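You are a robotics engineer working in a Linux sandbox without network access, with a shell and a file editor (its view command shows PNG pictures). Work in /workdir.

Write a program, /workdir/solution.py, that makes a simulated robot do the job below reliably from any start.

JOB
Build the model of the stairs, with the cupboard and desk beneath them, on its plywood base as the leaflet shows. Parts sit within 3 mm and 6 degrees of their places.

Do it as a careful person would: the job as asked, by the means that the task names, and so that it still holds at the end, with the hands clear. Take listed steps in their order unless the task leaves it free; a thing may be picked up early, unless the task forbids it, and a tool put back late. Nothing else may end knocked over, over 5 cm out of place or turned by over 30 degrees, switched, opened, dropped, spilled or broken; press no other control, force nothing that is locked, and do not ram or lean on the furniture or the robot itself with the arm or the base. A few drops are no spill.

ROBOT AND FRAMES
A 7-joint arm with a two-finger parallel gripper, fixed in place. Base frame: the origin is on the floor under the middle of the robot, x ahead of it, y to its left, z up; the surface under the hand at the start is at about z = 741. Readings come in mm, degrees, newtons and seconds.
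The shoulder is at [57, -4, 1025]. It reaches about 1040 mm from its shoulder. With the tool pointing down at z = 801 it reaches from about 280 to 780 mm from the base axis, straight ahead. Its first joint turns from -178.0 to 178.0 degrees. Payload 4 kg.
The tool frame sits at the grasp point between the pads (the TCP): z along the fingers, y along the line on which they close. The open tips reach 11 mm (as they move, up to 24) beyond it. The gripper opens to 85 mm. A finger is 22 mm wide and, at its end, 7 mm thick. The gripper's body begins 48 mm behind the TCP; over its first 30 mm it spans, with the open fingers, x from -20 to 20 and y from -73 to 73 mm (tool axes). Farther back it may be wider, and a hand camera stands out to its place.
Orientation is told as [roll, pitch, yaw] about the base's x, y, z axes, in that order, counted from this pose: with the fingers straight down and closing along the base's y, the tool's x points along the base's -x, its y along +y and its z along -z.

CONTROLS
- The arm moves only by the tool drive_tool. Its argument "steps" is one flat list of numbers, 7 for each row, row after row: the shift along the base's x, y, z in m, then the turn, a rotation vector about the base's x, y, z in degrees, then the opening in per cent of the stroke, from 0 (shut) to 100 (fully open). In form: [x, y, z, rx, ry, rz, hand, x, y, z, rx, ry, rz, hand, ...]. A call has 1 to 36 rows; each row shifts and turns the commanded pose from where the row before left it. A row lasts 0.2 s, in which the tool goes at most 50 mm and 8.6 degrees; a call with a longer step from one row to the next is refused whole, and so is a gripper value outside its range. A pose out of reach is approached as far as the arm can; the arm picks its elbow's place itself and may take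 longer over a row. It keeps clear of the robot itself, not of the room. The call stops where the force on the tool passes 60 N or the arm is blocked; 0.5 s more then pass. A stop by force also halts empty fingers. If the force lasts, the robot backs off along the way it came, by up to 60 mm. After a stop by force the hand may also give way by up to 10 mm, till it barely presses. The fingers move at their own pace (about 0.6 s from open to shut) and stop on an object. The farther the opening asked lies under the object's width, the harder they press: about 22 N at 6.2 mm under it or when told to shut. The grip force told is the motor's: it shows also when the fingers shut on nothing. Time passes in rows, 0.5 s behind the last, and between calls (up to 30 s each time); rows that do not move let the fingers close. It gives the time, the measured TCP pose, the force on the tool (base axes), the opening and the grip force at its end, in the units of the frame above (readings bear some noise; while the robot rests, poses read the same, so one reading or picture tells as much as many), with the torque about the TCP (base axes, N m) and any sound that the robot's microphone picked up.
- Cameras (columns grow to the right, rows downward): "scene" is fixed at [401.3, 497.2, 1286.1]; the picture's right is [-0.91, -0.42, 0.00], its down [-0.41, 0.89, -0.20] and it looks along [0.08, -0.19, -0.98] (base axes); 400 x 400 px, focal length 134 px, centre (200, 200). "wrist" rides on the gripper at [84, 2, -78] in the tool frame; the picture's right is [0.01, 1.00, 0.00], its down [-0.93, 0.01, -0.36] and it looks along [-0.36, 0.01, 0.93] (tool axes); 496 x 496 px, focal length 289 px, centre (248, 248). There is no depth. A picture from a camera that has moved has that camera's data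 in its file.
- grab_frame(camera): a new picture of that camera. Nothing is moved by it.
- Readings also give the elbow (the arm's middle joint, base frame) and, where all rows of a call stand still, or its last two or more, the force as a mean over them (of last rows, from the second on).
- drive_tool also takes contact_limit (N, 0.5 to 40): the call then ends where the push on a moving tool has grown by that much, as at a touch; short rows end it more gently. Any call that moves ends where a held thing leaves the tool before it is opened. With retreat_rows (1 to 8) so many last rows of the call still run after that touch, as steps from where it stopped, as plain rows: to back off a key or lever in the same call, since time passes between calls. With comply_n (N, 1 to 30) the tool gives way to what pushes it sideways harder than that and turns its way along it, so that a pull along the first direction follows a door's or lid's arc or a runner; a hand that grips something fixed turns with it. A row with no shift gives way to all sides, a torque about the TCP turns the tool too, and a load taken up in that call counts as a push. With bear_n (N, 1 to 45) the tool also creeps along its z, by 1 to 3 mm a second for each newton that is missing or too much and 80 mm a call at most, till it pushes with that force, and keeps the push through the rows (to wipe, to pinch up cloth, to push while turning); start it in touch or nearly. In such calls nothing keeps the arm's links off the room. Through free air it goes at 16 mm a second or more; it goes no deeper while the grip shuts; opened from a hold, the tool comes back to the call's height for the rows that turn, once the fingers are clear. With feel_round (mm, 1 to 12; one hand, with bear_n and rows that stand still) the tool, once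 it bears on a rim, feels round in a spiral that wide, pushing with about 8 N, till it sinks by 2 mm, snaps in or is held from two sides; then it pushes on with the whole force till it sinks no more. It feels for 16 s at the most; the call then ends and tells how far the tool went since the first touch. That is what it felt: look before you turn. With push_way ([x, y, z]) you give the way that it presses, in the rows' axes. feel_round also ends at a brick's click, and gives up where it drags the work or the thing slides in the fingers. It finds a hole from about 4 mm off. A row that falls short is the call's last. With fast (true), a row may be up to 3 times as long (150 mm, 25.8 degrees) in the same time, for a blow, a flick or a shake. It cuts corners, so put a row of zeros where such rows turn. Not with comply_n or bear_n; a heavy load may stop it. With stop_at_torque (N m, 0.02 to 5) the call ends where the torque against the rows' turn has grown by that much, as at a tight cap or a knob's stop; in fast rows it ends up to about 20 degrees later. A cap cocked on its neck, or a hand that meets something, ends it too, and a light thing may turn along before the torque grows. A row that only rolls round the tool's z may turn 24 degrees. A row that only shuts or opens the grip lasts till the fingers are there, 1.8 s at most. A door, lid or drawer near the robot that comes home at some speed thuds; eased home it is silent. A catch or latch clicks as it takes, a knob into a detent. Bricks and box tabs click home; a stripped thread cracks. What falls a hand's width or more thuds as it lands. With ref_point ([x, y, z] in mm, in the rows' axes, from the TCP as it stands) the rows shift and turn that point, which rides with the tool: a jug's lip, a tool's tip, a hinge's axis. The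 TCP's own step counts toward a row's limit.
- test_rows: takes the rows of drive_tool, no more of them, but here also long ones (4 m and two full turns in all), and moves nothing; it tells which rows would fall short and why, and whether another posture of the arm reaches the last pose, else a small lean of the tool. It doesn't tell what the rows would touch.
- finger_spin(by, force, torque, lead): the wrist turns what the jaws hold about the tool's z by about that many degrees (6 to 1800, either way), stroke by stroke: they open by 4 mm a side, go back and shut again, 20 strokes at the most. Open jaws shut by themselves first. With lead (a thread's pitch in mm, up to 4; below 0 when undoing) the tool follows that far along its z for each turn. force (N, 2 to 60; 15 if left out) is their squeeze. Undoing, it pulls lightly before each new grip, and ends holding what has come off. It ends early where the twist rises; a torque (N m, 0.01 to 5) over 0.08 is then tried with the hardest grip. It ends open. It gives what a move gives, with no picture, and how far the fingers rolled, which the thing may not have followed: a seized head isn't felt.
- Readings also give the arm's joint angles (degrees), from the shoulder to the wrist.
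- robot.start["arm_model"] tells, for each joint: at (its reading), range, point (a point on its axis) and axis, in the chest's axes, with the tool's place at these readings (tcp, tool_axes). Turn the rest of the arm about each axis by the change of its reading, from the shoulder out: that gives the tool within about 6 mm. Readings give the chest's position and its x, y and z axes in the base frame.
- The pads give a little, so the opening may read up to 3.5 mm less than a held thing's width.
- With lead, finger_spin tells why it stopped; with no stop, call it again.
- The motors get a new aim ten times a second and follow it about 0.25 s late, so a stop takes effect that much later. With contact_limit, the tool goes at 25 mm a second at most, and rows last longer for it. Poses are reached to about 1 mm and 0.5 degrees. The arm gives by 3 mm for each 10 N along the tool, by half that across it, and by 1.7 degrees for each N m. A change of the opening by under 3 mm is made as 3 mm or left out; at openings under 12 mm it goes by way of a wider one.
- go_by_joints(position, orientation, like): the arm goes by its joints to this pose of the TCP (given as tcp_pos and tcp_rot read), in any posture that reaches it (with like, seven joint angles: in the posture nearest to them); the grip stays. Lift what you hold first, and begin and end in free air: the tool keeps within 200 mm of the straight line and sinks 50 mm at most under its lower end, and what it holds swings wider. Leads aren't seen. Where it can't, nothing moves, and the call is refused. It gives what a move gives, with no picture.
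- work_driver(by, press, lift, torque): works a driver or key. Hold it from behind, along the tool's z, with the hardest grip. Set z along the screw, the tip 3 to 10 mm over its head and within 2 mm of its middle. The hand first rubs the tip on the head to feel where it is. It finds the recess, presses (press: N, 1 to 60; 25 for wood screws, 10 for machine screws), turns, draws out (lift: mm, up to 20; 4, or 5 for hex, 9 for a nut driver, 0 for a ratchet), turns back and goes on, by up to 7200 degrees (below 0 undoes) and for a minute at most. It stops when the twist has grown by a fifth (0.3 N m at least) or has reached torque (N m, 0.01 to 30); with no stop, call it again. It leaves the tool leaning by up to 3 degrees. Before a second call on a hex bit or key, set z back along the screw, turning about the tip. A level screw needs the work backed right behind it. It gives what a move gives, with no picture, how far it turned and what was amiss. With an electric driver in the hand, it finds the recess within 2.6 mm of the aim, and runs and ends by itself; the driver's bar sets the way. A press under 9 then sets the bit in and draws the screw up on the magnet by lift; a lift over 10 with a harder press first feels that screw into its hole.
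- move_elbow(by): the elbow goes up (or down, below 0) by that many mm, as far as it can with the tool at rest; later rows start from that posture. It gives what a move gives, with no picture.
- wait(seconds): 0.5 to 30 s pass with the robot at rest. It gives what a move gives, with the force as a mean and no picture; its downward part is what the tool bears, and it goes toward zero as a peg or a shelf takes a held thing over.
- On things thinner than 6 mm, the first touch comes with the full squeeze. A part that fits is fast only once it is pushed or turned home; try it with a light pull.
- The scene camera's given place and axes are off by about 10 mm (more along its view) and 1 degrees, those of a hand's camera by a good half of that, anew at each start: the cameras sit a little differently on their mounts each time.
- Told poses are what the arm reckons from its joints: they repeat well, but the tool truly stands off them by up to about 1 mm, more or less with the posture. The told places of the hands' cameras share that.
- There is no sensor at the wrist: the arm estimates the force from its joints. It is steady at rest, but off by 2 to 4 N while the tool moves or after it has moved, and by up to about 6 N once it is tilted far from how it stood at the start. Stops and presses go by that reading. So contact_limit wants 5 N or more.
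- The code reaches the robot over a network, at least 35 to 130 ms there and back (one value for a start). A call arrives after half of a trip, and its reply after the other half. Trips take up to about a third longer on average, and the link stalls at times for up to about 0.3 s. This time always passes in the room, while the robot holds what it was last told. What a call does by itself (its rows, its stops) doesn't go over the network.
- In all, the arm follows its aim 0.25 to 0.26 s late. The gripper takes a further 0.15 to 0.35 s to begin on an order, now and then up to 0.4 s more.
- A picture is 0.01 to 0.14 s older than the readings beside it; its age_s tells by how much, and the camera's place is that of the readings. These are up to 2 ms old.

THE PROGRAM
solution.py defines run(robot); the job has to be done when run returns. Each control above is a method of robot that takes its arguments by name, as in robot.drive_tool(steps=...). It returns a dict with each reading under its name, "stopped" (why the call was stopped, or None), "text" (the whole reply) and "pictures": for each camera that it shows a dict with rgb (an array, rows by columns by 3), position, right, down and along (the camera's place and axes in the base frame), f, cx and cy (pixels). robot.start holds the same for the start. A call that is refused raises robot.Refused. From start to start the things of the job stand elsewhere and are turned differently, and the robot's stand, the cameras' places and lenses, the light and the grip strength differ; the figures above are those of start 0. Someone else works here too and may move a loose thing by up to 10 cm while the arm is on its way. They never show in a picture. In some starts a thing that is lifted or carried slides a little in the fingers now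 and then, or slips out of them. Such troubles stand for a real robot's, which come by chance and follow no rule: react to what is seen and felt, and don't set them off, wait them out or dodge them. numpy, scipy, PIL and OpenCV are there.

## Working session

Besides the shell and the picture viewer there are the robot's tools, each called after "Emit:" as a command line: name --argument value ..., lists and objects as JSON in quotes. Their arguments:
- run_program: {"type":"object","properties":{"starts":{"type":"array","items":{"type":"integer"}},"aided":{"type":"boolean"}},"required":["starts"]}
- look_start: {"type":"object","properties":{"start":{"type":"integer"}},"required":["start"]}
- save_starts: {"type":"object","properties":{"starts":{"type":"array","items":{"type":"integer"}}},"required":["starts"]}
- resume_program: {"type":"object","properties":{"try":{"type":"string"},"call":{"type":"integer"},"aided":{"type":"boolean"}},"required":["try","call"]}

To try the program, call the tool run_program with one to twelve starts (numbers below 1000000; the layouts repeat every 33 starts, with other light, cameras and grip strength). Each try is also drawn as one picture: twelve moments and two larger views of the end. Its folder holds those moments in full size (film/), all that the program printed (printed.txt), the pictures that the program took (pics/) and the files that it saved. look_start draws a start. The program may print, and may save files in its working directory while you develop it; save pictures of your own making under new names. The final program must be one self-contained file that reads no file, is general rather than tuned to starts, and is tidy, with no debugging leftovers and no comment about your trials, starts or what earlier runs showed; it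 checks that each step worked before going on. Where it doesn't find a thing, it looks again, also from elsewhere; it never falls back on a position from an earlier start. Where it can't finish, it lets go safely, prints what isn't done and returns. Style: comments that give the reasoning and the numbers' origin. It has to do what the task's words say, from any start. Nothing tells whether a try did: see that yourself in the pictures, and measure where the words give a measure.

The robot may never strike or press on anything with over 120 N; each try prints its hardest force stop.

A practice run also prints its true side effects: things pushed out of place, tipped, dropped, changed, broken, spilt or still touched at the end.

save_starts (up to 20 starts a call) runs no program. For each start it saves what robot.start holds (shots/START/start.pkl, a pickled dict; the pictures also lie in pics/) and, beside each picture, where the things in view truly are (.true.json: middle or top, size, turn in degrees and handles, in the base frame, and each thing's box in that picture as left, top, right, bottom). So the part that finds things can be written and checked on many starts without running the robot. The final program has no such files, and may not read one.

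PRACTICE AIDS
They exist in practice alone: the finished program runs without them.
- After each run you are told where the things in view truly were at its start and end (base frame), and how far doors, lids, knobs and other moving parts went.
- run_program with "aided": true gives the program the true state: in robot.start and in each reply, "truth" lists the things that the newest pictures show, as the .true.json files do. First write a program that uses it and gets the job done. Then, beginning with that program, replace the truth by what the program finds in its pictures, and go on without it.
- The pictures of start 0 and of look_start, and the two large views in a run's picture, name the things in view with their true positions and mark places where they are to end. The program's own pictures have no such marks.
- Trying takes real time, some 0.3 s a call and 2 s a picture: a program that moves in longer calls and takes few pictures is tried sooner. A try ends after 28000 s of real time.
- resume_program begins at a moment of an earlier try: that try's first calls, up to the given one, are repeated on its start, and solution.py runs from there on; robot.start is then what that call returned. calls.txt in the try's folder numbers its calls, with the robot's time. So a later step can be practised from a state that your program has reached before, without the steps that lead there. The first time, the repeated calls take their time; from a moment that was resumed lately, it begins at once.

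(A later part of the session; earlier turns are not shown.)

```bash
cd /workdir; ls; wc -l src/*.py; cat build.sh; ls runs; ls tools; df -h /workdir | tail -1
```

```text
build.sh
core.py
data
pics
runs
shots
solution.py
src
start0
tools
v
    18 src/05_dev.py
   253 src/10_geometry.py
   129 src/20_models.py
   139 src/25_plan.py
   208 src/30_vision.py
   184 src/40_search.py
   145 src/50_arm.py
   251 src/60_bench.py
   227 src/70_finder.py
   358 src/80_hands.py
   236 src/90_builder.py
  2148 total
#!/bin/sh
# build.sh [dev file]: core.py = the program; solution.py = program (+ dev file)
cd /workdir; cat src/*.py > core.py
if [ -n "$1" ]; then cat core.py tools/devlog.py "$@" > solution.py; else cp core.py solution.py; fi
003_start0
004_start1
005_start1
006_start0
006_start15
007_start2
008_start2
009_start2
010_start0
010_start1
010_start12
010_start6
011_start1
011_start12
011_start3
011_start4
011_start5
011_start6
012_start3
012_start4
012_start7
012_start9
013_start10
013_start7
013_start8
013_start9
014_start8
015_start0
015_start10
015_start11
015_start13
015_start14
015_start15
015_start2
015_start8
016_start14
017_start10
017_start16
017_start17
017_start18
017_start19
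017_start2
018_start18
019_start19
020_start0
ba.py
col.py
dev.py
devlog.py
dr.py
dr2.py
dr3.py
e1.py
e2.py
e3.py
e4.py
e5.py
e6.py
e7.py
ed.py
geo.py
land.py
m1.py
m2.py
m3.py
m4.py
m5.py
m6.py
m7.py
mont.py
mosaic.py
mv.py
pfit.py
racks.py
res.py
s2.py
see.py
show.py
sm.py
st.py
st2.py
t1.py
t10.py
t11.py
t12.py
t13.py
t14.py
t15.py
t16.py
t17.py
t18.py
t19.py
t2.py
t20.py
t21.py
t22.py
t23.py
t3.py
t4.py
t5.py
t6.py
t7.py
t8.py
t9.py
top.py
why.py
xlib.py
/dev/vda        252G  2.2G   79G   3% /
```

```bash
cd /workdir; cat src/05_dev.py src/10_geometry.py src/20_models.py
```

```text
NOTES = []
def note(*a):
    s = " ".join(f"{x:.2f}" if isinstance(x, (float, np.floating)) else str(x) for x in a)
    NOTES.append(s)
    if ECHO[0]: print(s)
ECHO = [False]
import warnings; warnings.simplefilter("ignore")
def ps(T): return "(" + " ".join(f"{x:.1f}" for x in T[:3,3]) + " | " + " ".join(f"{x:.1f}" for x in Rotation.from_matrix(T[:3,:3]).as_euler('xyz',degrees=True)) + ")"
MARKS = []
def mark(view, shape, T):
    MARKS.append((getattr(view, "id", -1), next(k for k, v in globals().items() if v is shape), T))
def against(view, part, T):
    c = apply(T, part.shape.centre)
    near = [t for t in getattr(view, "truth", None) or [] if t["name"].split()[-1] in part.kind.name or part.kind.name in t["name"]]
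    if not near: return ""
    t = min(near, key=lambda t: norm(t["centre"] - c))
    return f"TRUE {np.round(t['centre'] - c, 1)} foot {t['foot_top_z'][0] - apply(T, part.shape.corners)[:, 2].min():.1f} tilt {t.get('tilt')}"
def checkpoint(*a): pass
import collections
import contextlib
import functools
import heapq
import itertools

import cv2
import numpy as np
from scipy.optimize import linprog
from scipy.spatial import ConvexHull
from scipy.spatial.transform import Rotation

# ----------------------------------------------------------------------------
# Rigid geometry. A pose is a 4 x 4 matrix; lengths are in mm, angles in degrees.
# ----------------------------------------------------------------------------

EX, EY, EZ = np.eye(3)


def pose(position=(0, 0, 0), axes=np.eye(3)):
    T = np.eye(4)
    T[:3, :3], T[:3, 3] = axes, position
    return T


def shift(x=0.0, y=0.0, z=0.0):
    return pose((x, y, z))


def turn(vector, about=(0, 0, 0)):
    """The turn by a rotation vector about a point."""
    R = cv2.Rodrigues(np.radians(vector))[0]
    return pose(about - R @ about, R)


def inv(T):
    return pose(-T[:3, :3].T @ T[:3, 3], T[:3, :3].T)


def apply(T, points):
    return np.asarray(points) @ T[:3, :3].T + T[:3, 3]


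def norm(v):
    return np.sqrt(np.square(v).sum(-1))


def unit(v):
    return v / np.maximum(norm(v), 1e-9)[..., None]


def wrap(angle):
    return (angle + 180) % 360 - 180


def bearing(v):
    return np.degrees(np.arctan2(v[1], v[0]))


def angle_between(a, b):
    return np.degrees(np.arccos(np.clip(unit(a) @ unit(b), -1, 1)))


def turn_between(A, B):
    """The rotation vector, in the outer frame, that takes A's axes to B's."""
    return Rotation.from_matrix(B[:3, :3] @ A[:3, :3].T).as_rotvec(degrees=True)


def turn_onto(a, b):
    """The least rotation vector that takes the direction a to b."""
    return unit(np.cross(a, b)) * angle_between(a, b)


def along_line(a, b, spacing):
    """Evenly spread points between a and b, the ends left out."""
    n = max(1, int(round(norm(b - a) / spacing)))
    return a + np.outer((np.arange(n) + 0.5) / n, b - a)


class Solid:
    """A convex body, kept as its corners, face planes and edges."""

    def __init__(self, corners):
        self.corners = np.array(corners, float)
        hull = ConvexHull(self.corners)
        planes, face = np.unique(hull.equations.round(5) + 0.0, axis=0, return_inverse=True)
        self.normals, self.offsets = planes[:, :3], planes[:, 3]
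        self.triangles = list(zip(self.corners[hull.simplices], hull.equations[:, :3]))
        self.edges = []
        for i, neighbours in enumerate(hull.neighbors):
            for k, j in enumerate(neighbours):
                if face[i] < face[j]:
                    a, b = self.corners[np.delete(hull.simplices[i], k)]
                    self.edges.append((a, b, self.normals[face[i]], self.normals[face[j]]))

    def distance(self, points):
        """Signed distance; it errs on the small side beyond edges and corners."""
        return (self.normals @ points.T + self.offsets[:, None]).max(0)

    def hides(self, points, eye):
        """Which of the lines from the points to the eye pass through the body."""
        start = self.normals @ points.T + self.offsets[:, None]
        rate = (self.normals @ eye + self.offsets)[:, None] - start
        cross = -start / np.where(abs(rate) < 1e-9, -1e-9, rate)
        enter = np.where(rate < 1e-9, cross, 0).max(0)
        leave = np.where(rate >= 1e-9, cross, 1).min(0)
        return np.maximum(enter, 0) < np.minimum(leave, 1)

    def skin(self, spacing):
        """Points spread over the faces, with their normals."""
        points, normals = [], []
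        for (a, b, c), normal in self.triangles:
            n = int(round(norm(np.cross(b - a, c - a)) / 2 / spacing ** 2))
            uv = (0.3 + np.outer(np.arange(n), (0.7549, 0.5698))) % 1   # an even (R2) sequence
            uv = np.where(uv.sum(1, keepdims=True) > 1, 1 - uv, uv)
            points.append(a + uv @ [b - a, c - a])
            normals.append(np.tile(normal, (n, 1)))
        return np.vstack(points), np.vstack(normals)

    def cloud(self, spacing):
        """Points on the corners, edges and faces, for clearance tests."""
        lines = [along_line(a, b, spacing) for a, b, _, _ in self.edges if norm(b - a) > spacing]
        return np.vstack([self.corners, self.skin(spacing)[0]] + lines)


def box(xs, ys, zs):
    """A box; a single number stands for a size centred on zero."""
    return Solid(list(itertools.product(*[(-s / 2, s / 2) if np.isscalar(s) else s for s in (xs, ys, zs)])))


def circle(x, y, z, radius, n=12):
    a = np.arange(n) * 2 * np.pi / n
    return np.c_[x + radius * np.cos(a), y + radius * np.sin(a), np.full(n, z)]


def rectangle(x, y, z, length, width):
    return np.array([(x + i * length / 2, y + j * width / 2, z) for i, j in ((-1, -1), (1, -1), (1, 1), (-1, 1))])


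def rod(x, y, zs, radius):
    return Solid(np.vstack([circle(x, y, z, radius, 8) for z in zs]))


def edge_shows(look, n1, n2):
    """Whether the edge between faces with these normals can be seen from the direction `look`."""
    a, b = (look * n1).sum(-1), (look * n2).sum(-1)
    blunt = abs((n1 * n2).sum(-1) - 0.8) < 0.199       # such an edge shows only as a silhouette
    return (np.maximum(a, b) > 0.05) & ~(blunt & (np.minimum(a, b) > 0.05))


class Shape:
    """What a thing looks like and the room that it takes.

    solids  convex pieces whose outer edges show in pictures
    marks   (closed outline, face normal): rims of holes and slots
    turned  (x, y, [(z, radius), ...]): round pieces, which show their silhouette
    spacing of the points on an edge; `most` limits their number, so that long edges do not outweigh details
    """

    def __init__(self, colour, solids=(), marks=(), turned=(), spacing=3.0, most=100):
        self.colour, self.turned, self.spacing = colour, turned, spacing
        rods = [rod(x, y, (z0, z1), (r0 + r1) / 2) for x, y, profile in turned
                for (z0, r0), (z1, r1) in zip(profile, profile[1:]) if z1 - z0 > 1]
        self.opaque, self.solids = list(solids) or rods, list(solids) + rods
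        self.flat_sided = bool(solids)
        self.cloud = np.vstack([s.cloud(max(8, spacing)) for s in self.solids])
        self.corners = self.cloud[ConvexHull(self.cloud).vertices]
        self.low, self.high = self.corners.min(0), self.corners.max(0)
        self.centre, self.radius = (self.low + self.high) / 2, norm(self.high - self.low) / 2
        self.long_axis = np.linalg.eigh(np.cov(self.cloud.T))[1][:, -1]

        # One row per edge point: place, tangent and the normals of the two faces that meet there.
        rows = [np.zeros((0, 4, 3))]
        for solid in solids:
            for a, b, n1, n2 in solid.edges:
                p = along_line(a, b, max(spacing, norm(b - a) / most))
                # Where another piece covers one of the faces, there is no edge to see.
                for n, m in ((n1, n2), (n2, n1)):
                    p = p[self.distance(p + 0.1 * n - 0.3 * unit(m - (m @ n) * n)) > 0]
                rows.append(np.stack(np.broadcast_arrays(p, unit(b - a), n1, n2), 1))
        for outline, n in marks:
            for a, b in zip(outline, np.roll(outline, -1, 0)):
                rows.append(np.stack(np.broadcast_arrays(along_line(a, b, spacing), unit(b - a), n, n), 1))
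        out = circle(0, 0, 0, 1, 24)
        for x, y, profile in turned:
            slopes = unit(np.diff(profile, axis=0))
            for (z, r), (dz0, dr0), (dz1, dr1) in zip(profile[1:], slopes, slopes[1:]):
                if dr0 * dz1 > dr1 * dz0:       # a rim, not a groove
                    rim = (x, y, z) + r * out, np.cross(EZ, out), dz0 * out - dr0 * EZ, dz1 * out - dr1 * EZ
                    rows.append(np.stack(rim, 1)[::1 if r > 4 else 2])
        self.edges = np.vstack(rows)

        points, normals = map(np.vstack, zip(*[s.skin(2 * spacing if solids else spacing) for s in self.opaque]))
        outside = self.distance(points + 0.1 * normals) > 0
        self.skin, self.skin_normals = points[outside], normals[outside]

    def wire(self):
        """Like edges, but a round piece counts as a prism."""
        return self.edges if self.flat_sided else np.vstack([
            np.stack(np.broadcast_arrays(along_line(a, b, 4), EZ, n1, n2), 1)
            for solid in self.solids for a, b, n1, n2 in solid.edges if a[2] != b[2]])

    def lines(self):
        """The ends of the straight edges, with pieces that lie in line joined."""
        if not self.flat_sided:
            return [np.array([(self.high[0], 0, z) for z in (0, self.high[2])])]
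        pieces = collections.defaultdict(list)
        for p, t, _, _ in self.edges:
            t = t * np.sign(t @ (1, 0.1, 0.01))
            pieces[tuple(np.round(np.r_[10 * t, np.cross(p, t)] + 0.01))].append((p @ t, *p))
        return [np.array([min(points), max(points)])[:, 1:] for points in pieces.values()]

    def distance(self, points):
        return np.min([s.distance(points) for s in self.solids], 0)

    def laid(self, R):
        """The pose, turned as R, with the middle over the origin and the lowest point at z = 0."""
        return pose(-apply(R, self.centre) * (1, 1, 0) - apply(R, self.corners)[:, 2].min() * EZ) @ R

    def hides(self, points, eye):
        return np.any([s.hides(points, eye) for s in self.opaque], 0)

    def outline(self, eye):
        """The edge points that an eye in the shape's frame can see, and their tangents."""
        p, t, n1, n2 = self.edges.transpose(1, 0, 2)
        seen = edge_shows(unit(eye - p), n1, n2)
        points, tangents = [p[seen]], [t[seen]]
        for x, y, profile in self.turned:
            foot = np.array([x, y, 0.0])
            e = eye - foot
            towards = unit(e * (1, 1, 0))
            for (z0, r0), (z1, r1) in zip(profile, profile[1:]):
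                # The eye's rays graze a cone where its normal is square to them.
                cosine = (r0 + (r1 - r0) / max(z1 - z0, 1e-6) * (e[2] - z0)) / max(norm(e[:2]), 1e-6)
                if z1 > z0 and abs(cosine) < 0.9:
                    for side in (-1, 1):
                        out = cosine * towards + side * np.sqrt(1 - cosine ** 2) * np.cross(EZ, towards)
                        a, b = foot + r0 * out + z0 * EZ, foot + r1 * out + z1 * EZ
                        points.append(along_line(a, b, 2.0))
                        tangents.append(np.tile(unit(b - a), (len(points[-1]), 1)))
        points, tangents = np.vstack(points), np.vstack(tangents)
        look = unit(eye - points)
        if self.flat_sided:
            hidden = self.hides(points + 0.5 * look, eye)
        else:
            ray = points[:, None] + look[:, None] * np.arange(1.0, 100, 1.5)[:, None]
            z, r = np.transpose(self.turned[0][2])
            hidden = (norm(ray[..., :2]) < np.interp(ray[..., 2], z, r, 0, 0) - 0.1).any(1)
        return points[~hidden], tangents[~hidden]


# ----------------------------------------------------------------------------
# The kit. Sizes are measured from the parts. The model frame has its origin in
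# the middle of the base's top, x up the stairs, y to the wall string and z up.
# A part's own frame has the axes that it will have in the finished model.
# ----------------------------------------------------------------------------

BASE_THICK, SLOT_DEPTH, TREAD_THICK, TENON = 18.0, 8.0, 6.0, 17.0
RUN, RISE, FIRST_RISE = 40.0, 26.0, 28.0
STRING_Y, CUPBOARD_X, LEG_X = 40.0, -14.0, 88.5
STEP_X = -102.0 + RUN * np.arange(6)          # pins and holes of the strings
STEP_Z = FIRST_RISE + RISE * np.arange(6)     # over a string's foot
PITCH = np.degrees(np.arctan2(RISE, RUN))
RAIL_AXES = turn(-PITCH * EY)                 # x along the handrail


def pin(x, y, z, height, radius):
    return x, y, [(z, radius), (z + height - 2, radius), (z + height, radius / 2)]


def holes(places, z_top, z_bottom, radius):
    return [(circle(x, y, z, radius), n) for x, y in places
            for z, n in ((z_top, EZ), (z_bottom, -EZ)) if z is not None]


def plate(outline, thickness=12.0):
    """An upright board with a convex outline in x and z."""
    return Solid([(x, y, z) for x, z in outline for y in (-thickness / 2, thickness / 2)])


def open_string_boards():
    def soffit(x):
        return 8 + (x + 80) * RISE / RUN
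    boards = [box((-120, -80), 12, (0, FIRST_RISE)), box((106, 120), 12, (0, STEP_Z[5]))]
    for k in range(1, 6):
        a, b = -120 + RUN * k, min(-80 + RUN * k, 106)
        boards.append(plate([(a, soffit(a)), (b, soffit(b)), (b, STEP_Z[k]), (a, STEP_Z[k])]))
    return boards


def rail_pieces():
    """A 12 x 10 bar with rounded corners, and a block at each end."""
    section = [(i * y, j * z / np.cos(np.radians(PITCH))) for y, z in ((5.95, 3.7), (4.65, 5))
               for i in (-1, 1) for j in (-1, 1)]
    bar = Solid([(x, y, z + x * RISE / RUN) for x in (-92.15, 92.15) for y, z in section])
    return [bar] + [box((92.15 * s, 107.85 * s), 15.7, (58.15 * s, 71.85 * s)) for s in (-1, 1)]


BASE = Shape("wood", [box(296, 128, (-BASE_THICK, 0))],
             [(rectangle(x, y, 0, length + 0.6, width + 0.6), EZ) for x, y, length, width in
              ((0, STRING_Y, 240, 12), (-100, -STRING_Y, 40, 12), (113, -STRING_Y, 14, 12), (LEG_X, 0, 12, 50))],
             [pin(CUPBOARD_X + x, 6, 0, 9.5, 2.5) for x in (-11, 11)], spacing=4.0)
CUPBOARD = Shape("wood", [box(44, 50, (0, 56)), box((22, 38), 50, (30, 40))],
                 [(rectangle(0, 0, 56, 40.9, 46.9), EZ)], [pin(32, 0, 40, 6, 2)])
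LEG = Shape("wood", [box(12, 50, (0, 48))], turned=[pin(0, 0, 48, 6, 2)], spacing=2.5)
WELL = Shape("wood", [box(89.5, 50, (0, 4))] + [box(89.5, (21.6 * s, 25 * s), (4, 14)) for s in (-1, 1)]
             + [box((41.35 * s, 44.75 * s), 43.2, (4, 14)) for s in (-1, 1)],
             holes(((-35.25, 0), (35.25, 0)), 4, 0, 2.4))
LID = Shape("wood", [box(89.4, (-27.8, 25), (0, 2.5)), box(82, 42, (-3, 0)),      # top, plug and splayed lip
                     Solid([(x, y, z) for x in (-44.7, 44.7)
                            for y, z in ((-27.8, 2.5), (-25.7, 0), (-28.1, -13.4), (-30.6, -13))])])
WALL_STRING = Shape("blue", [box((x - 18, x + 22), 12, (0, z)) for x, z in zip(STEP_X, STEP_Z)],
                    turned=[pin(x, 0, z, 6, 2.5) for x, z in zip(STEP_X, STEP_Z)], spacing=4.0)
OPEN_STRING = Shape("white", open_string_boards(),
                    [(circle(x, 0, z, 2.8), EZ) for x, z in zip(STEP_X, STEP_Z)], spacing=4.0)
TREAD = Shape("wood", [box(43, 100, (0, TREAD_THICK))], holes(((0, -STRING_Y), (0, STRING_Y)), TREAD_THICK, 0, 2.9))
TENON_PROFILE = [(0, 0), (0, 1.3), (2, 2.5), (TENON, 2.5)]
BALUSTER = Shape("white", turned=[(0, 0, TENON_PROFILE + [
    (TENON, 5), (31, 5), (34.5, 3.8), (40.3, 5), (90, 4.2), (95, 2.6), (95, 0)])])
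NEWEL = Shape("brown", turned=[(0, 0, TENON_PROFILE + [
    (TENON, 6.9), (38, 6.9), (42, 4.4), (49, 6.3), (73, 4.7), (77, 6.9), (97, 6.9),
    (97, 2.5), (105, 2.5), (107, 1.3), (107, 0)])])
RAIL = Shape("brown", rail_pieces(), holes([(-100, 0)], -58, -72, 2.9) + holes([(100, 0)], 72, 58, 2.9),
             spacing=2.0, most=30)
LEAFLET = Shape("white", [Solid([(x, y, z) for x in (-210, 210)
                                 for y, z in ((0, 5.4), (150, 265.2), (151, 264.6), (1, 4.8))])], spacing=10.0)


def fitting(x, y, length, width, height):
    return box((x - length / 2, x + length / 2), (y - width / 2, y + width / 2), (-BASE_THICK, height - BASE_THICK))


# The racks are fixed to the bench like the base, so they are given in the model frame.
MAT_X, MAT_Y = (-550, 530), (-250, 430)
POST_RACK = Shape("white", [fitting(303.5, -180, 242, 32, 22)])
RACKS = [POST_RACK] + [Shape("white", bars, spacing=10.0) for bars in (
    [fitting(x, -6, 10, 208, 10) for x in (210, 260, 342, 392)] + [fitting(301, 93, 192, 10, 5)],
    [fitting(-243, y, 87, 18, 18) for y in (-120, 93.5)] + [fitting(-242, -13, 15, 196, 6)],
    [fitting(x, -165, 12, 50, 12) for x in (-70, 70)] + [fitting(0, -144, 128, 10, 5)],
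    [fitting(x, -177.5, 10, 30, 15) for x in (-375, -325)] + [fitting(-350, -167, 40, 10, 5)])]
# The wall, and room for whatever stands on the bench beyond the mat's ends.
SURROUNDINGS = [Shape("white", [solid], spacing=100.0) for solid in (
    fitting(0, MAT_Y[1] + 100, 1600, 200, 900),
    fitting(MAT_X[0] - 170, 90, 300, 680, 80), fitting(MAT_X[1] + 170, 90, 300, 680, 80))]


FINGER_WIDTH = 22.0


def tip_reach(opening):
    """How far the fingertips stand beyond the TCP: they swing on 57.5 mm links."""
    return np.sqrt(57.5 ** 2 - (opening / 2 - 5.7) ** 2) - 32.6


def finger_solids(opening):
    """Pad, backing and links of both fingers, in the tool frame."""
    y, tip = opening / 2, tip_reach(opening)
    knuckle = 64 + 0.11 * opening
    outlines = [(FINGER_WIDTH, [(y, tip), (y + 7.5, tip), (y + 7.5, tip - 38), (y, tip - 38)]),
                (FINGER_WIDTH, [(y + 7, tip - 12), (y + 14, tip - 38), (y + 7, tip - 38)]),
                (42, [(y + 2, tip - 39), (y + 15, tip - 38), (y + 32, tip - 44), (knuckle, tip - 80),
                      (knuckle, tip - 96), (40, -95), (10, -95), (y + 1, tip - 48)])]
    return [Solid([(x, side * v, z) for v, z in outline for x in (-width / 2, width / 2)])
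            for width, outline in outlines for side in (-1, 1)]


# Palm, wrist, camera, its bracket, the arm's own camera housing and the cable box, in the tool frame,
# as the fixed camera shows them. The link behind the wrist is flattened and does not turn with the tool.
HAND_BODY = np.vstack([solid.cloud(11) for solid in (
    box(42, 80, (-90, -60)), Solid(np.vstack([circle(0, 0, z, 39) for z in (-225, -84)])),
    box((72, 106), 40, (-114, -74)), box((36, 85), 20, (-120, -104)),
    box((35, 75), 94, (-165, -135)), box((-59, -36), 44, (-128, -82)))])
WRIST_LINK = np.vstack([circle(0, 0, z, 39, 18) * (1, 1 + min(-z - 225, 60) / 200, 1) for z in range(-240, -350, -15)])


@functools.lru_cache(maxsize=None)
def finger_cloud(opening):
    return np.vstack([solid.cloud(6 if k < 4 else 12) for k, solid in enumerate(finger_solids(opening))])
```

```bash
cd /workdir; cat src/25_plan.py src/30_vision.py
```

```text
# ----------------------------------------------------------------------------
# How each kind of part lies, is held and goes in.
# ----------------------------------------------------------------------------

# pose is the tool's, in the part's frame. A rough grip only serves to set a part on another face.
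Grip = collections.namedtuple("Grip", "cost pose width rough")
# Near the bench the hand can lean 55 degrees with its camera up and 38 with it down: a quarter turn in all.
WIDE_LEANS = (0, 20, 36, 45, 54)


def grips(point, across, width, depths, cost=0.0, approach=-EZ, leans=(0, 15, 30, 45), cants=(0,), rough=False):
    """Ways to pinch a part at a point. Both tips pass the point by one of the depths, the first being the best.

    The hand may lean either way along the pads, or be canted a little across them.
    """
    axes, found = pose(point, np.column_stack([np.cross(across, approach), across, approach])), []
    leans, cants = (np.union1d(angles, np.negative(angles)) for angles in (leans, cants))
    for (k, depth), lean, cant, half in itertools.product(enumerate(depths), leans, cants, (0, 180)):
        depth += abs(np.sin(np.radians([cant, lean]))) @ (width / 2, -FINGER_WIDTH / 2)
        tool = axes @ shift(z=depth) @ turn(cant * EX) @ turn(lean * EY) @ turn(half * EZ) @ shift(z=-tip_reach(width))
        found.append(Grip(cost + abs(lean) / 20 + abs(cant) / 6 + 1.5 * k, tool, width, rough))
    return found


def rough_grips(point, across, width, depth, *approaches):
    return [grip for way in approaches for grip in grips(point, across, width, [depth], 1, way, WIDE_LEANS, rough=True)]


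class Kind:
    """
    rests   how it usually lies on the bench, up to a turn about the vertical
    faces   how it can lie on a flat top after a fall; the first is the proper way
    drops   (turn, height) from which it may be let go, to fall onto the first face
    entry   how far over its place it first meets its pins or slots
    push    the force (N) that it bears there without turning in the weakest grip
    camera  the sides (model bearings) from which the hand's camera sees it go in well
    clear   the share of its outline that pictures show as clear edges when it is where it is thought to be
    twins   the turns that leave it the same
    decoy   a turn that leaves it looking nearly the same from afar
    """

    def __init__(self, name, shape, rests, faces, holds, entry, push, camera, clear, twins=(), drops=(), decoy=None):
        self.name, self.shape, self.entry, self.push, self.camera = name, shape, entry, push, camera
        self.rests, self.faces, self.twins = rests, [shape.laid(turn(face)) for face in faces], [np.eye(4), *twins]
        self.clear, self.decoy, self.layings = clear, decoy, [(face, face) for face in self.faces]
        self.layings[1:1] = [(shift(z=height) @ shape.laid(turn(tilt)), self.faces[0]) for tilt, height in drops]
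        self.grips = [grip for grip in sorted(holds, key=lambda grip: grip.cost)
                      if shape.distance(apply(grip.pose, finger_cloud(grip.width + 10))).min() > 0.5]

    def nearest_twin(self, T, other):
        """Of the poses that look the same as T, the one that is turned least from another."""
        return min((T @ twin for twin in self.twins), key=lambda U: norm(turn_between(other, U)))

    def up(self, T):
        """At pose T, the upward normal of the face that the part most nearly lies on."""
        return max((T[:3, :3] @ twin[:3, :3] @ face[2, :3] for twin in self.twins for face in self.faces),
                   key=lambda normal: normal[2])


HALF_TURN, ANY_TURN = [turn(180 * EZ)], [turn(a * EZ) for a in range(15, 360, 15)]
UPRIGHT = np.zeros(3)
LID_LIES = -12.0 * EX              # on a flat top the lid lies on its lip and its plug

CUPBOARDS = Kind(
    "cupboard", CUPBOARD, [shift()], [UPRIGHT, 90 * EX, -90 * EX, -90 * EY, 62 * EY, 180 * EX],
    grips((0, 0, 56), EY, 50, [24]) + grips((0, 0, 56), EX, 44, [8.5], 3)
    + rough_grips((0, 0, 28), EY, 50, 12, EX, -EX, EZ) + rough_grips((8, 0, 35), EX, 60, 12, EY, -EY),
    entry=9.5, push=10, camera=(0, 180), clear=0.73)
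LEGS = Kind(
    "desk leg", LEG, [shift()], [UPRIGHT, 90 * EY, 90 * EX],
    grips((0, 0, 48), EX, 12, [23]) + grips((0, 0, 48), EY, 50, [23], 2)
    + rough_grips((0, 0, 26), EY, 50, 6, EX) + rough_grips((0, 0, 26), EX, 12, 8, EY),
    entry=SLOT_DEPTH, push=10, camera=(90, 180), clear=0.6, twins=HALF_TURN)
WELLS = Kind(
    "desk well", WELL, [shift()], [UPRIGHT, 180 * EX, -90 * EY, 90 * EX],
    grips((0, 0, 14), EY, 50, [13, 10, 7]) + grips((43, 0, 14), EX, 3.4, [8, 5], 4)
    + rough_grips((15, 0, 7), EY, 50, 6.5, EZ, -EZ) + rough_grips((38, 19, 7), EZ, 14, 17, -EY),
    entry=6, push=6, camera=(0, 180), clear=0.83, twins=HALF_TURN)
LIDS = Kind(
    "desk lid", LID, [shift(z=6) @ turn(LID_LIES)] + [shift(z=16) @ turn(tilt * EX) for tilt in (-5, 0, 5)],
    [LID_LIES, 180 * EX, 90 * EY, -90 * EY],
    # Fingers that end on the splayed lip slide up it. So they pass its edge, or else pinch the top alone.
    [grip for x in (0, -25, 25) for grip in
     grips((x, -2.5, -6.7), turn(LID_LIES)[1, :3], 57.5, [4], abs(x) / 15, -turn(LID_LIES)[2, :3])
     + grips((x, -1.5, 0), EY, 53.6, [0.7], 4 + abs(x) / 15)]
    + rough_grips((0, -2.8, 0), EY, 55.6, 3, EZ),
    entry=13.5, push=6, camera=(0, 180), clear=0.73, drops=[(LID_LIES, 7)], decoy=turn(180 * EZ, -1.4 * EY))
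WALL_STRINGS, OPEN_STRINGS = (Kind(       # over the centre of mass; a fallen one by its top step
    name, shape, [shift(z=2)], [UPRIGHT, 90 * EX, -90 * EX],
    grips(point, EY, 12, [12]) + rough_grips((100, 0, 145), EX, 40, 6, EY, -EY),
    entry=SLOT_DEPTH, push=6, camera=(180,), clear=clear) for name, shape, point, clear in (
        ("wall string", WALL_STRING, (32, 0, 95), 0.62), ("open string", OPEN_STRING, (24, 0, 93), 0.85)))
TREADS = Kind(       # on the ladder, on the mat, or with one edge fallen off the ladder's end
    "tread", TREAD, [shift(z=10) @ turn(90 * EZ), shift(), shift(z=7) @ turn(11 * EY), shift(z=8.5) @ turn(23 * EY)],
    [UPRIGHT, 90 * EY],
    [grip for y in (0, -17, 17, -36, 36) for grip in grips((0, y, 0), EX, 43, [5, 0.4, -1.2], abs(y) / 25, cants=(0, 6))]
    + rough_grips((-21.5, 0, 3), EZ, 6, 14, EX),
    entry=6, push=6, camera=(90,), clear=0.85, twins=HALF_TURN, drops=[(UPRIGHT, 7), (45 * EY, 0)])
BALUSTERS, NEWELS = (Kind(
    name, shape, [shift(z=5)], [90 * EY],
    grips((0, 0, z), EY, width, [12]) + grips((0, 0, z), EY, width, [9, width / 2], 1, EX, WIDE_LEANS),
    entry=TENON, push=8, camera=(90, 180), clear=clear, twins=ANY_TURN)
    for name, shape, z, width, clear in (("baluster", BALUSTER, 80, 9, 0.72), ("newel post", NEWEL, 87, 14, 0.6)))
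RAILS = Kind(
    "handrail", RAIL, [shift(z=18) @ turn(roll * EX) @ inv(RAIL_AXES) for roll in (-90, 90)],
    [PITCH * EY, 90 * EX, -90 * EX],
    [grip for s in (0, 26, 36) for grip in grips(s * RAIL_AXES[:3, 0], EY, 12, [11, 8, 5], s / 40, leans=(0, 15, 30))]
    + [grip for s in (0, -30, 30) for side in (-EY, EY)
       for grip in grips(s * RAIL_AXES[:3, 0], RAIL_AXES[:3, 2], 10, [7], abs(s) / 40, side, (0, 15, 30), rough=True)],
    entry=10, push=6, camera=(180,), clear=0.7, twins=[turn(180 * EY)], decoy=turn(180 * RAIL_AXES[:3, 0]))


class Part:
    """One part of the kit: its place in the model frame, the parts it rests on, and its pose once found."""

    def __init__(self, kind, place, *mates):
        self.kind, self.shape, self.place, self.mates = kind, kind.shape, shift(*place), mates
        self.release = np.eye(4)      # where the fingers let go of it, seen from its place
        self.pose, self.fitted = None, False


def leaflet_steps():
    """The parts in the leaflet's order."""
    step_z = STEP_Z - SLOT_DEPTH
    post_z = step_z + TREAD_THICK - TENON
    cupboard, leg = Part(CUPBOARDS, (CUPBOARD_X, 0, 0)), Part(LEGS, (LEG_X, 0, -SLOT_DEPTH))
    well = Part(WELLS, (LEG_X - 35.25, 0, 40), cupboard, leg)
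    lid = Part(LIDS, (LEG_X - 35.25, 0, 54), well)
    strings = [Part(WALL_STRINGS, (0, STRING_Y, -SLOT_DEPTH)), Part(OPEN_STRINGS, (0, -STRING_Y, -SLOT_DEPTH))]
    treads = [Part(TREADS, (x, 0, z), *strings) for x, z in zip(STEP_X, step_z)]
    # Behind the second tread the cupboard leaves 4.5 mm for a 7.5 mm finger. That tread is set on its
    # pin with its back edge raised over the cupboard's top, and sinks the last 8 mm by itself.
    treads[1].release = shift(z=5.3) @ turn(-10.5 * EY)
    balusters, newels = ([Part(kind, (STEP_X[k], -STRING_Y, post_z[k]), treads[k]) for k in steps]
                         for kind, steps in ((BALUSTERS, (1, 2, 3, 4)), (NEWELS, (0, 5))))
    rail = Part(RAILS, (STEP_X.mean(), -STRING_Y, post_z.mean() + 97 + 7), *newels)
    return [cupboard, leg, well, lid, *strings, *treads, *balusters, *newels, rail]


# ----------------------------------------------------------------------------
# Measuring: a shape's edges are laid on the edges in the pictures.
# ----------------------------------------------------------------------------

def sample(image, uv, mode=cv2.INTER_LINEAR):
    """The image's values at any array of pixels; 0 outside it."""
    flat = uv.reshape(1, -1, 2).astype(np.float32)
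    values = [cv2.remap(image, flat[:, k:k + 30000], None, mode)[0] for k in range(0, flat.shape[1], 30000)]
    return np.concatenate(values).reshape(uv.shape[:-1] + image.shape[2:])


def ramp(x, zero, one):
    return np.clip((x - zero) / (one - zero), 0, 1)


def in_sight(points, eye, blockers):
    """Which points no (shape, pose) blocker hides from the eye."""
    seen, middle = np.ones(len(points), bool), points.mean(0)
    spread, sight = norm(points - middle).max(), middle - eye
    for shape, T in blockers:
        centre = apply(T, shape.centre) - eye
        if norm(centre - np.clip(centre @ sight / (sight @ sight), 0, 1) * sight) < shape.radius + spread:
            seen &= ~shape.hides(apply(inv(T), points + 1.5 * unit(eye - points)), apply(inv(T), eye))
    return seen


COLOURS = ("wood", "brown", "white", "blue")


class View:
    """One picture. `mount` corrects the camera's told pose and is shared by the hand's views."""

    def __init__(self, picture, mount=np.eye(4), tool=None, opening=None):
        self.rgb, self.f = np.ascontiguousarray(picture["rgb"], np.uint8), float(picture["f"])
        self.middle = np.array([picture["cx"], picture["cy"]]) - 0.5    # pixel centres are whole numbers
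        u, _, vt = np.linalg.svd(np.column_stack([picture[k] for k in ("right", "down", "along")]))
        self.told, self.mount = pose(picture["position"], u @ vt), mount
        self.tool, self.opening = tool, opening

    @property
    def camera(self):
        return self.told @ self.mount

    @property
    def eye(self):
        return self.camera[:3, 3]

    def pixels(self, local):
        return self.middle + self.f * local[..., :2] / np.maximum(local[..., 2:], 1.0)

    def project(self, points):
        return self.pixels(apply(inv(self.camera), points))

    def gradient(self):
        smooth = cv2.GaussianBlur(self.rgb.astype(np.float32), (0, 0), 0.6)
        return [cv2.Scharr(smooth, cv2.CV_32F, dx, 1 - dx, scale=1 / 32) for dx in (1, 0)]

    def free(self):
        """1 where the picture shows the room, 0 on the fingers and at the border."""
        mask = np.zeros(self.rgb.shape[:2], np.uint8)
        mask[4:-4, 4:-4] = 1
        if self.tool is not None:
            for solid in finger_solids(self.opening):
                hull = cv2.convexHull(self.project(apply(self.tool, solid.corners)).round().astype(np.int32))
                cv2.fillConvexPoly(mask, hull, 0)
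        return cv2.erode(mask, np.ones((5, 5), np.uint8))

    def colours(self):
        """How well each pixel fits each of the kit's COLOURS, 0 to 255.

        Light and cast vary, so colours are taken as log ratios against the green mat's in the same picture.
        """
        r, g, b = np.log(cv2.GaussianBlur(self.rgb.astype(np.float32), (0, 0), 0.8) + 4).transpose(2, 0, 1)
        tone = np.stack([r - g, b - g, g], -1)
        pixels = cv2.blur(tone, (5, 5))[::3, ::3][(self.free[::3, ::3] > 0) & (g[::3, ::3] > np.log(35))]
        green = pixels[:, 0] + 0.3 * pixels[:, 1]
        mat = np.median(pixels[green <= np.percentile(green, 8)], 0)
        for _ in range(3):
            off = norm(pixels[:, :2] - mat[:2])
            mat = np.median(pixels[off <= max(0.05, off.min())], 0)
        red, blue, light = (tone - mat).transpose(2, 0, 1)
        warm = red - 0.25 * blue
        wood = ramp(warm, 0.15, 0.3) * ramp(light, -1.2, -0.7)
        brown = ramp(red, 0.2, 0.38) * ramp(light, 0.55, 0.25)
        white = ramp(light, 0.05, 0.4) * ramp(warm, 0.42, 0.28) * ramp(red, 0.02, 0.08)
        slate = np.maximum(ramp(blue, 0.04, 0.12) * ramp(light, 0.8, 0.5), wood)     # its cut edges are bare wood
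        return (255 * np.stack([wood, brown, white, slate], -1)).astype(np.uint8)

    def blot_out(self, shape, T):
        local = apply(inv(self.camera) @ T, shape.cloud)
        uv = self.pixels(local[local[:, 2] > 20])
        if len(uv):
            cv2.fillConvexPoly(self.free, cv2.convexHull(uv.round().astype(np.int32)), 0)

    def blot_edges(self, things):
        """Leave out the edges that belong to (shape, pose) things, so that no other shape is laid on them."""
        lines = []
        for shape, T in things:
            points, tangents = self.outline(shape, T, things)
            lines += list(self.project(apply(T, points[:, None] + tangents[:, None] * shape.spacing * [[-0.6], [0.6]])))
        cv2.polylines(self.free, [line.round().astype(np.int32) for line in lines], False, 0, 2)

    def shows(self, points, blockers=()):
        """Which points lie in the picture, hidden neither by the fingers nor by (shape, pose) blockers."""
        if not len(points):
            return np.zeros(0, bool)
        inside = sample(self.free, self.project(points)[None], cv2.INTER_NEAREST)[0] > 0
        return inside & in_sight(points, self.eye, blockers)

    def outline(self, shape, T, blockers):
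        points, tangents = shape.outline(apply(inv(T), self.eye))
        seen = self.shows(apply(T, points), blockers)
        return points[seen], tangents[seen]

    def edges_near(self, local, tangents, reach):
        """For edge points in the camera's frame: the picture's best edge within `reach` pixels across each.

        Gives the normals in the picture, the offsets along them, how clear each edge is (0 to 1)
        and the share of its length that foreshortening leaves.
        """
        uv = self.pixels(local)
        along = self.pixels(local + tangents) - uv
        length = np.minimum(norm(along) * local[:, 2] / self.f, 1)
        normal = unit(along)[:, ::-1] * (1, -1)
        offsets = np.arange(-reach - 0.5, reach + 0.6, 0.5)
        gx, gy = (sample(g, uv[:, None] + offsets[:, None] * normal[:, None], cv2.INTER_CUBIC) for g in self.gradient)
        nx, ny = normal.T[:, :, None, None]
        across, aslant = norm(gx * nx + gy * ny), norm(gy * nx - gx * ny)
        # Grain gives slopes of about 3 grey levels a pixel; a clear edge is steeper and runs the right way.
        clear = across ** 2 / (across ** 2 + 4 * aslant ** 2 + 6.0 ** 2)
        before, peak, after = across[:, :-2], across[:, 1:-1], across[:, 2:]
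        clear = clear[:, 1:-1] * ((peak >= before) & (peak > after))
        best = np.arange(len(uv)), (clear * peak ** 0.3 * np.exp(-(offsets[1:-1] / reach) ** 2)).argmax(1)
        vertex = 0.25 * (after - before)[best] / np.maximum((2 * peak - before - after)[best], 1e-6)
        return normal, offsets[1:-1][best[1]] + np.clip(vertex, -0.25, 0.25), clear[best], length


class Group:
    """Several (shape, pose) members that are fitted as one."""

    def __init__(self, members):
        self.members = members

    def outline(self, eye):
        seen = [(T, *shape.outline(apply(inv(T), eye))) for shape, T in self.members]
        return np.vstack([apply(T, p) for T, p, _ in seen]), np.vstack([t @ T[:3, :3].T for T, _, t in seen])


def twist(x):
    return shift(*x[:3]) @ turn(x[3:6])


def twist_rows(points, pull):
    """How much a twist (mm, degrees) moves points along the given directions."""
    return np.hstack([pull, np.radians(np.cross(points, pull))])


Fit = collections.namedtuple("Fit", "pose support count spread mount")


def fit(shape, start, views, freedom, frame=None, blockers=(), reaches=(6, 4, 2.5, 1.5, 1.5), mount_freedom=1e-4):
    """Move a shape from `start` till its edges lie on the pictures' (robust Gauss-Newton).

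    freedom holds the standard deviations of the shifts along, and turns about, the axes of `frame`.
    The arm's told pose is off by some tenths of a millimetre, differently in each posture, so every
    view but the last may shift by that much: the result holds for the newest view's posture.
    support is the share of the outline that was found again, count the number of points behind it.
    """
    frame = pose(apply(start, shape.centre)) if frame is None else frame
    sigma = np.r_[freedom, np.broadcast_to(mount_freedom, 6), np.full(3 * len(views) - 3, 0.3), [1e-4] * 3]
    x, prior = np.zeros(len(sigma)), np.diag(sigma ** -2.0)
    outlines = None
    for round_, reach in enumerate(reaches):
        T = frame @ twist(x[:6]) @ inv(frame) @ start
        if round_ in (0, 2):
            outlines = [view.outline(shape, T, blockers) for view in views]
        rows = []
        for k, (view, (points, tangents)) in enumerate(zip(views, outlines)):
            if len(points):
                own = slice(12 + 3 * k, 15 + 3 * k)
                camera = view.camera @ twist(x[6:12]) @ shift(*x[own])
                M, F = inv(camera) @ T, inv(frame) @ camera
                local = apply(M, points)
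                normal, offset, clear, length = view.edges_near(local, tangents @ M[:3, :3].T, reach)
                depth = np.maximum(local[:, 2:], 1.0)
                pull = np.c_[normal, -(normal * local[:, :2]).sum(1, keepdims=True) / depth] * view.f / depth
                J = np.zeros((len(local), len(x)))
                J[:, :6] = twist_rows(apply(F, local) - x[:3], pull @ F[:3, :3].T)
                J[:, 6:12], J[:, own] = -twist_rows(local, pull), -pull
                rows.append((J, offset, clear, length))
        if not rows:
            return Fit(start, 0.0, 0, np.asarray(freedom, float), np.eye(4))
        J, offset, clear, length = (np.concatenate(column) for column in zip(*rows))
        step = np.zeros(len(x))
        for scale in (reach, reach / 2, reach / 3):
            # Neighbouring points share their errors, so each counts as good to one pixel only.
            weight = clear * length / (1 + ((offset - J @ step) / scale) ** 2)
            H = J.T @ (J * weight[:, None]) + prior
            step = np.linalg.solve(H, J.T @ (weight * offset) - prior @ x)
        x += step
    found = clear * np.exp(-0.5 * ((offset - J @ step) / 0.8) ** 2)
    return Fit(frame @ twist(x[:6]) @ inv(frame) @ start, found @ length / max(length.sum(), 1.0), length.sum(),
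               np.sqrt(np.diag(np.linalg.inv(H))[:6]), twist(x[6:12]))
```

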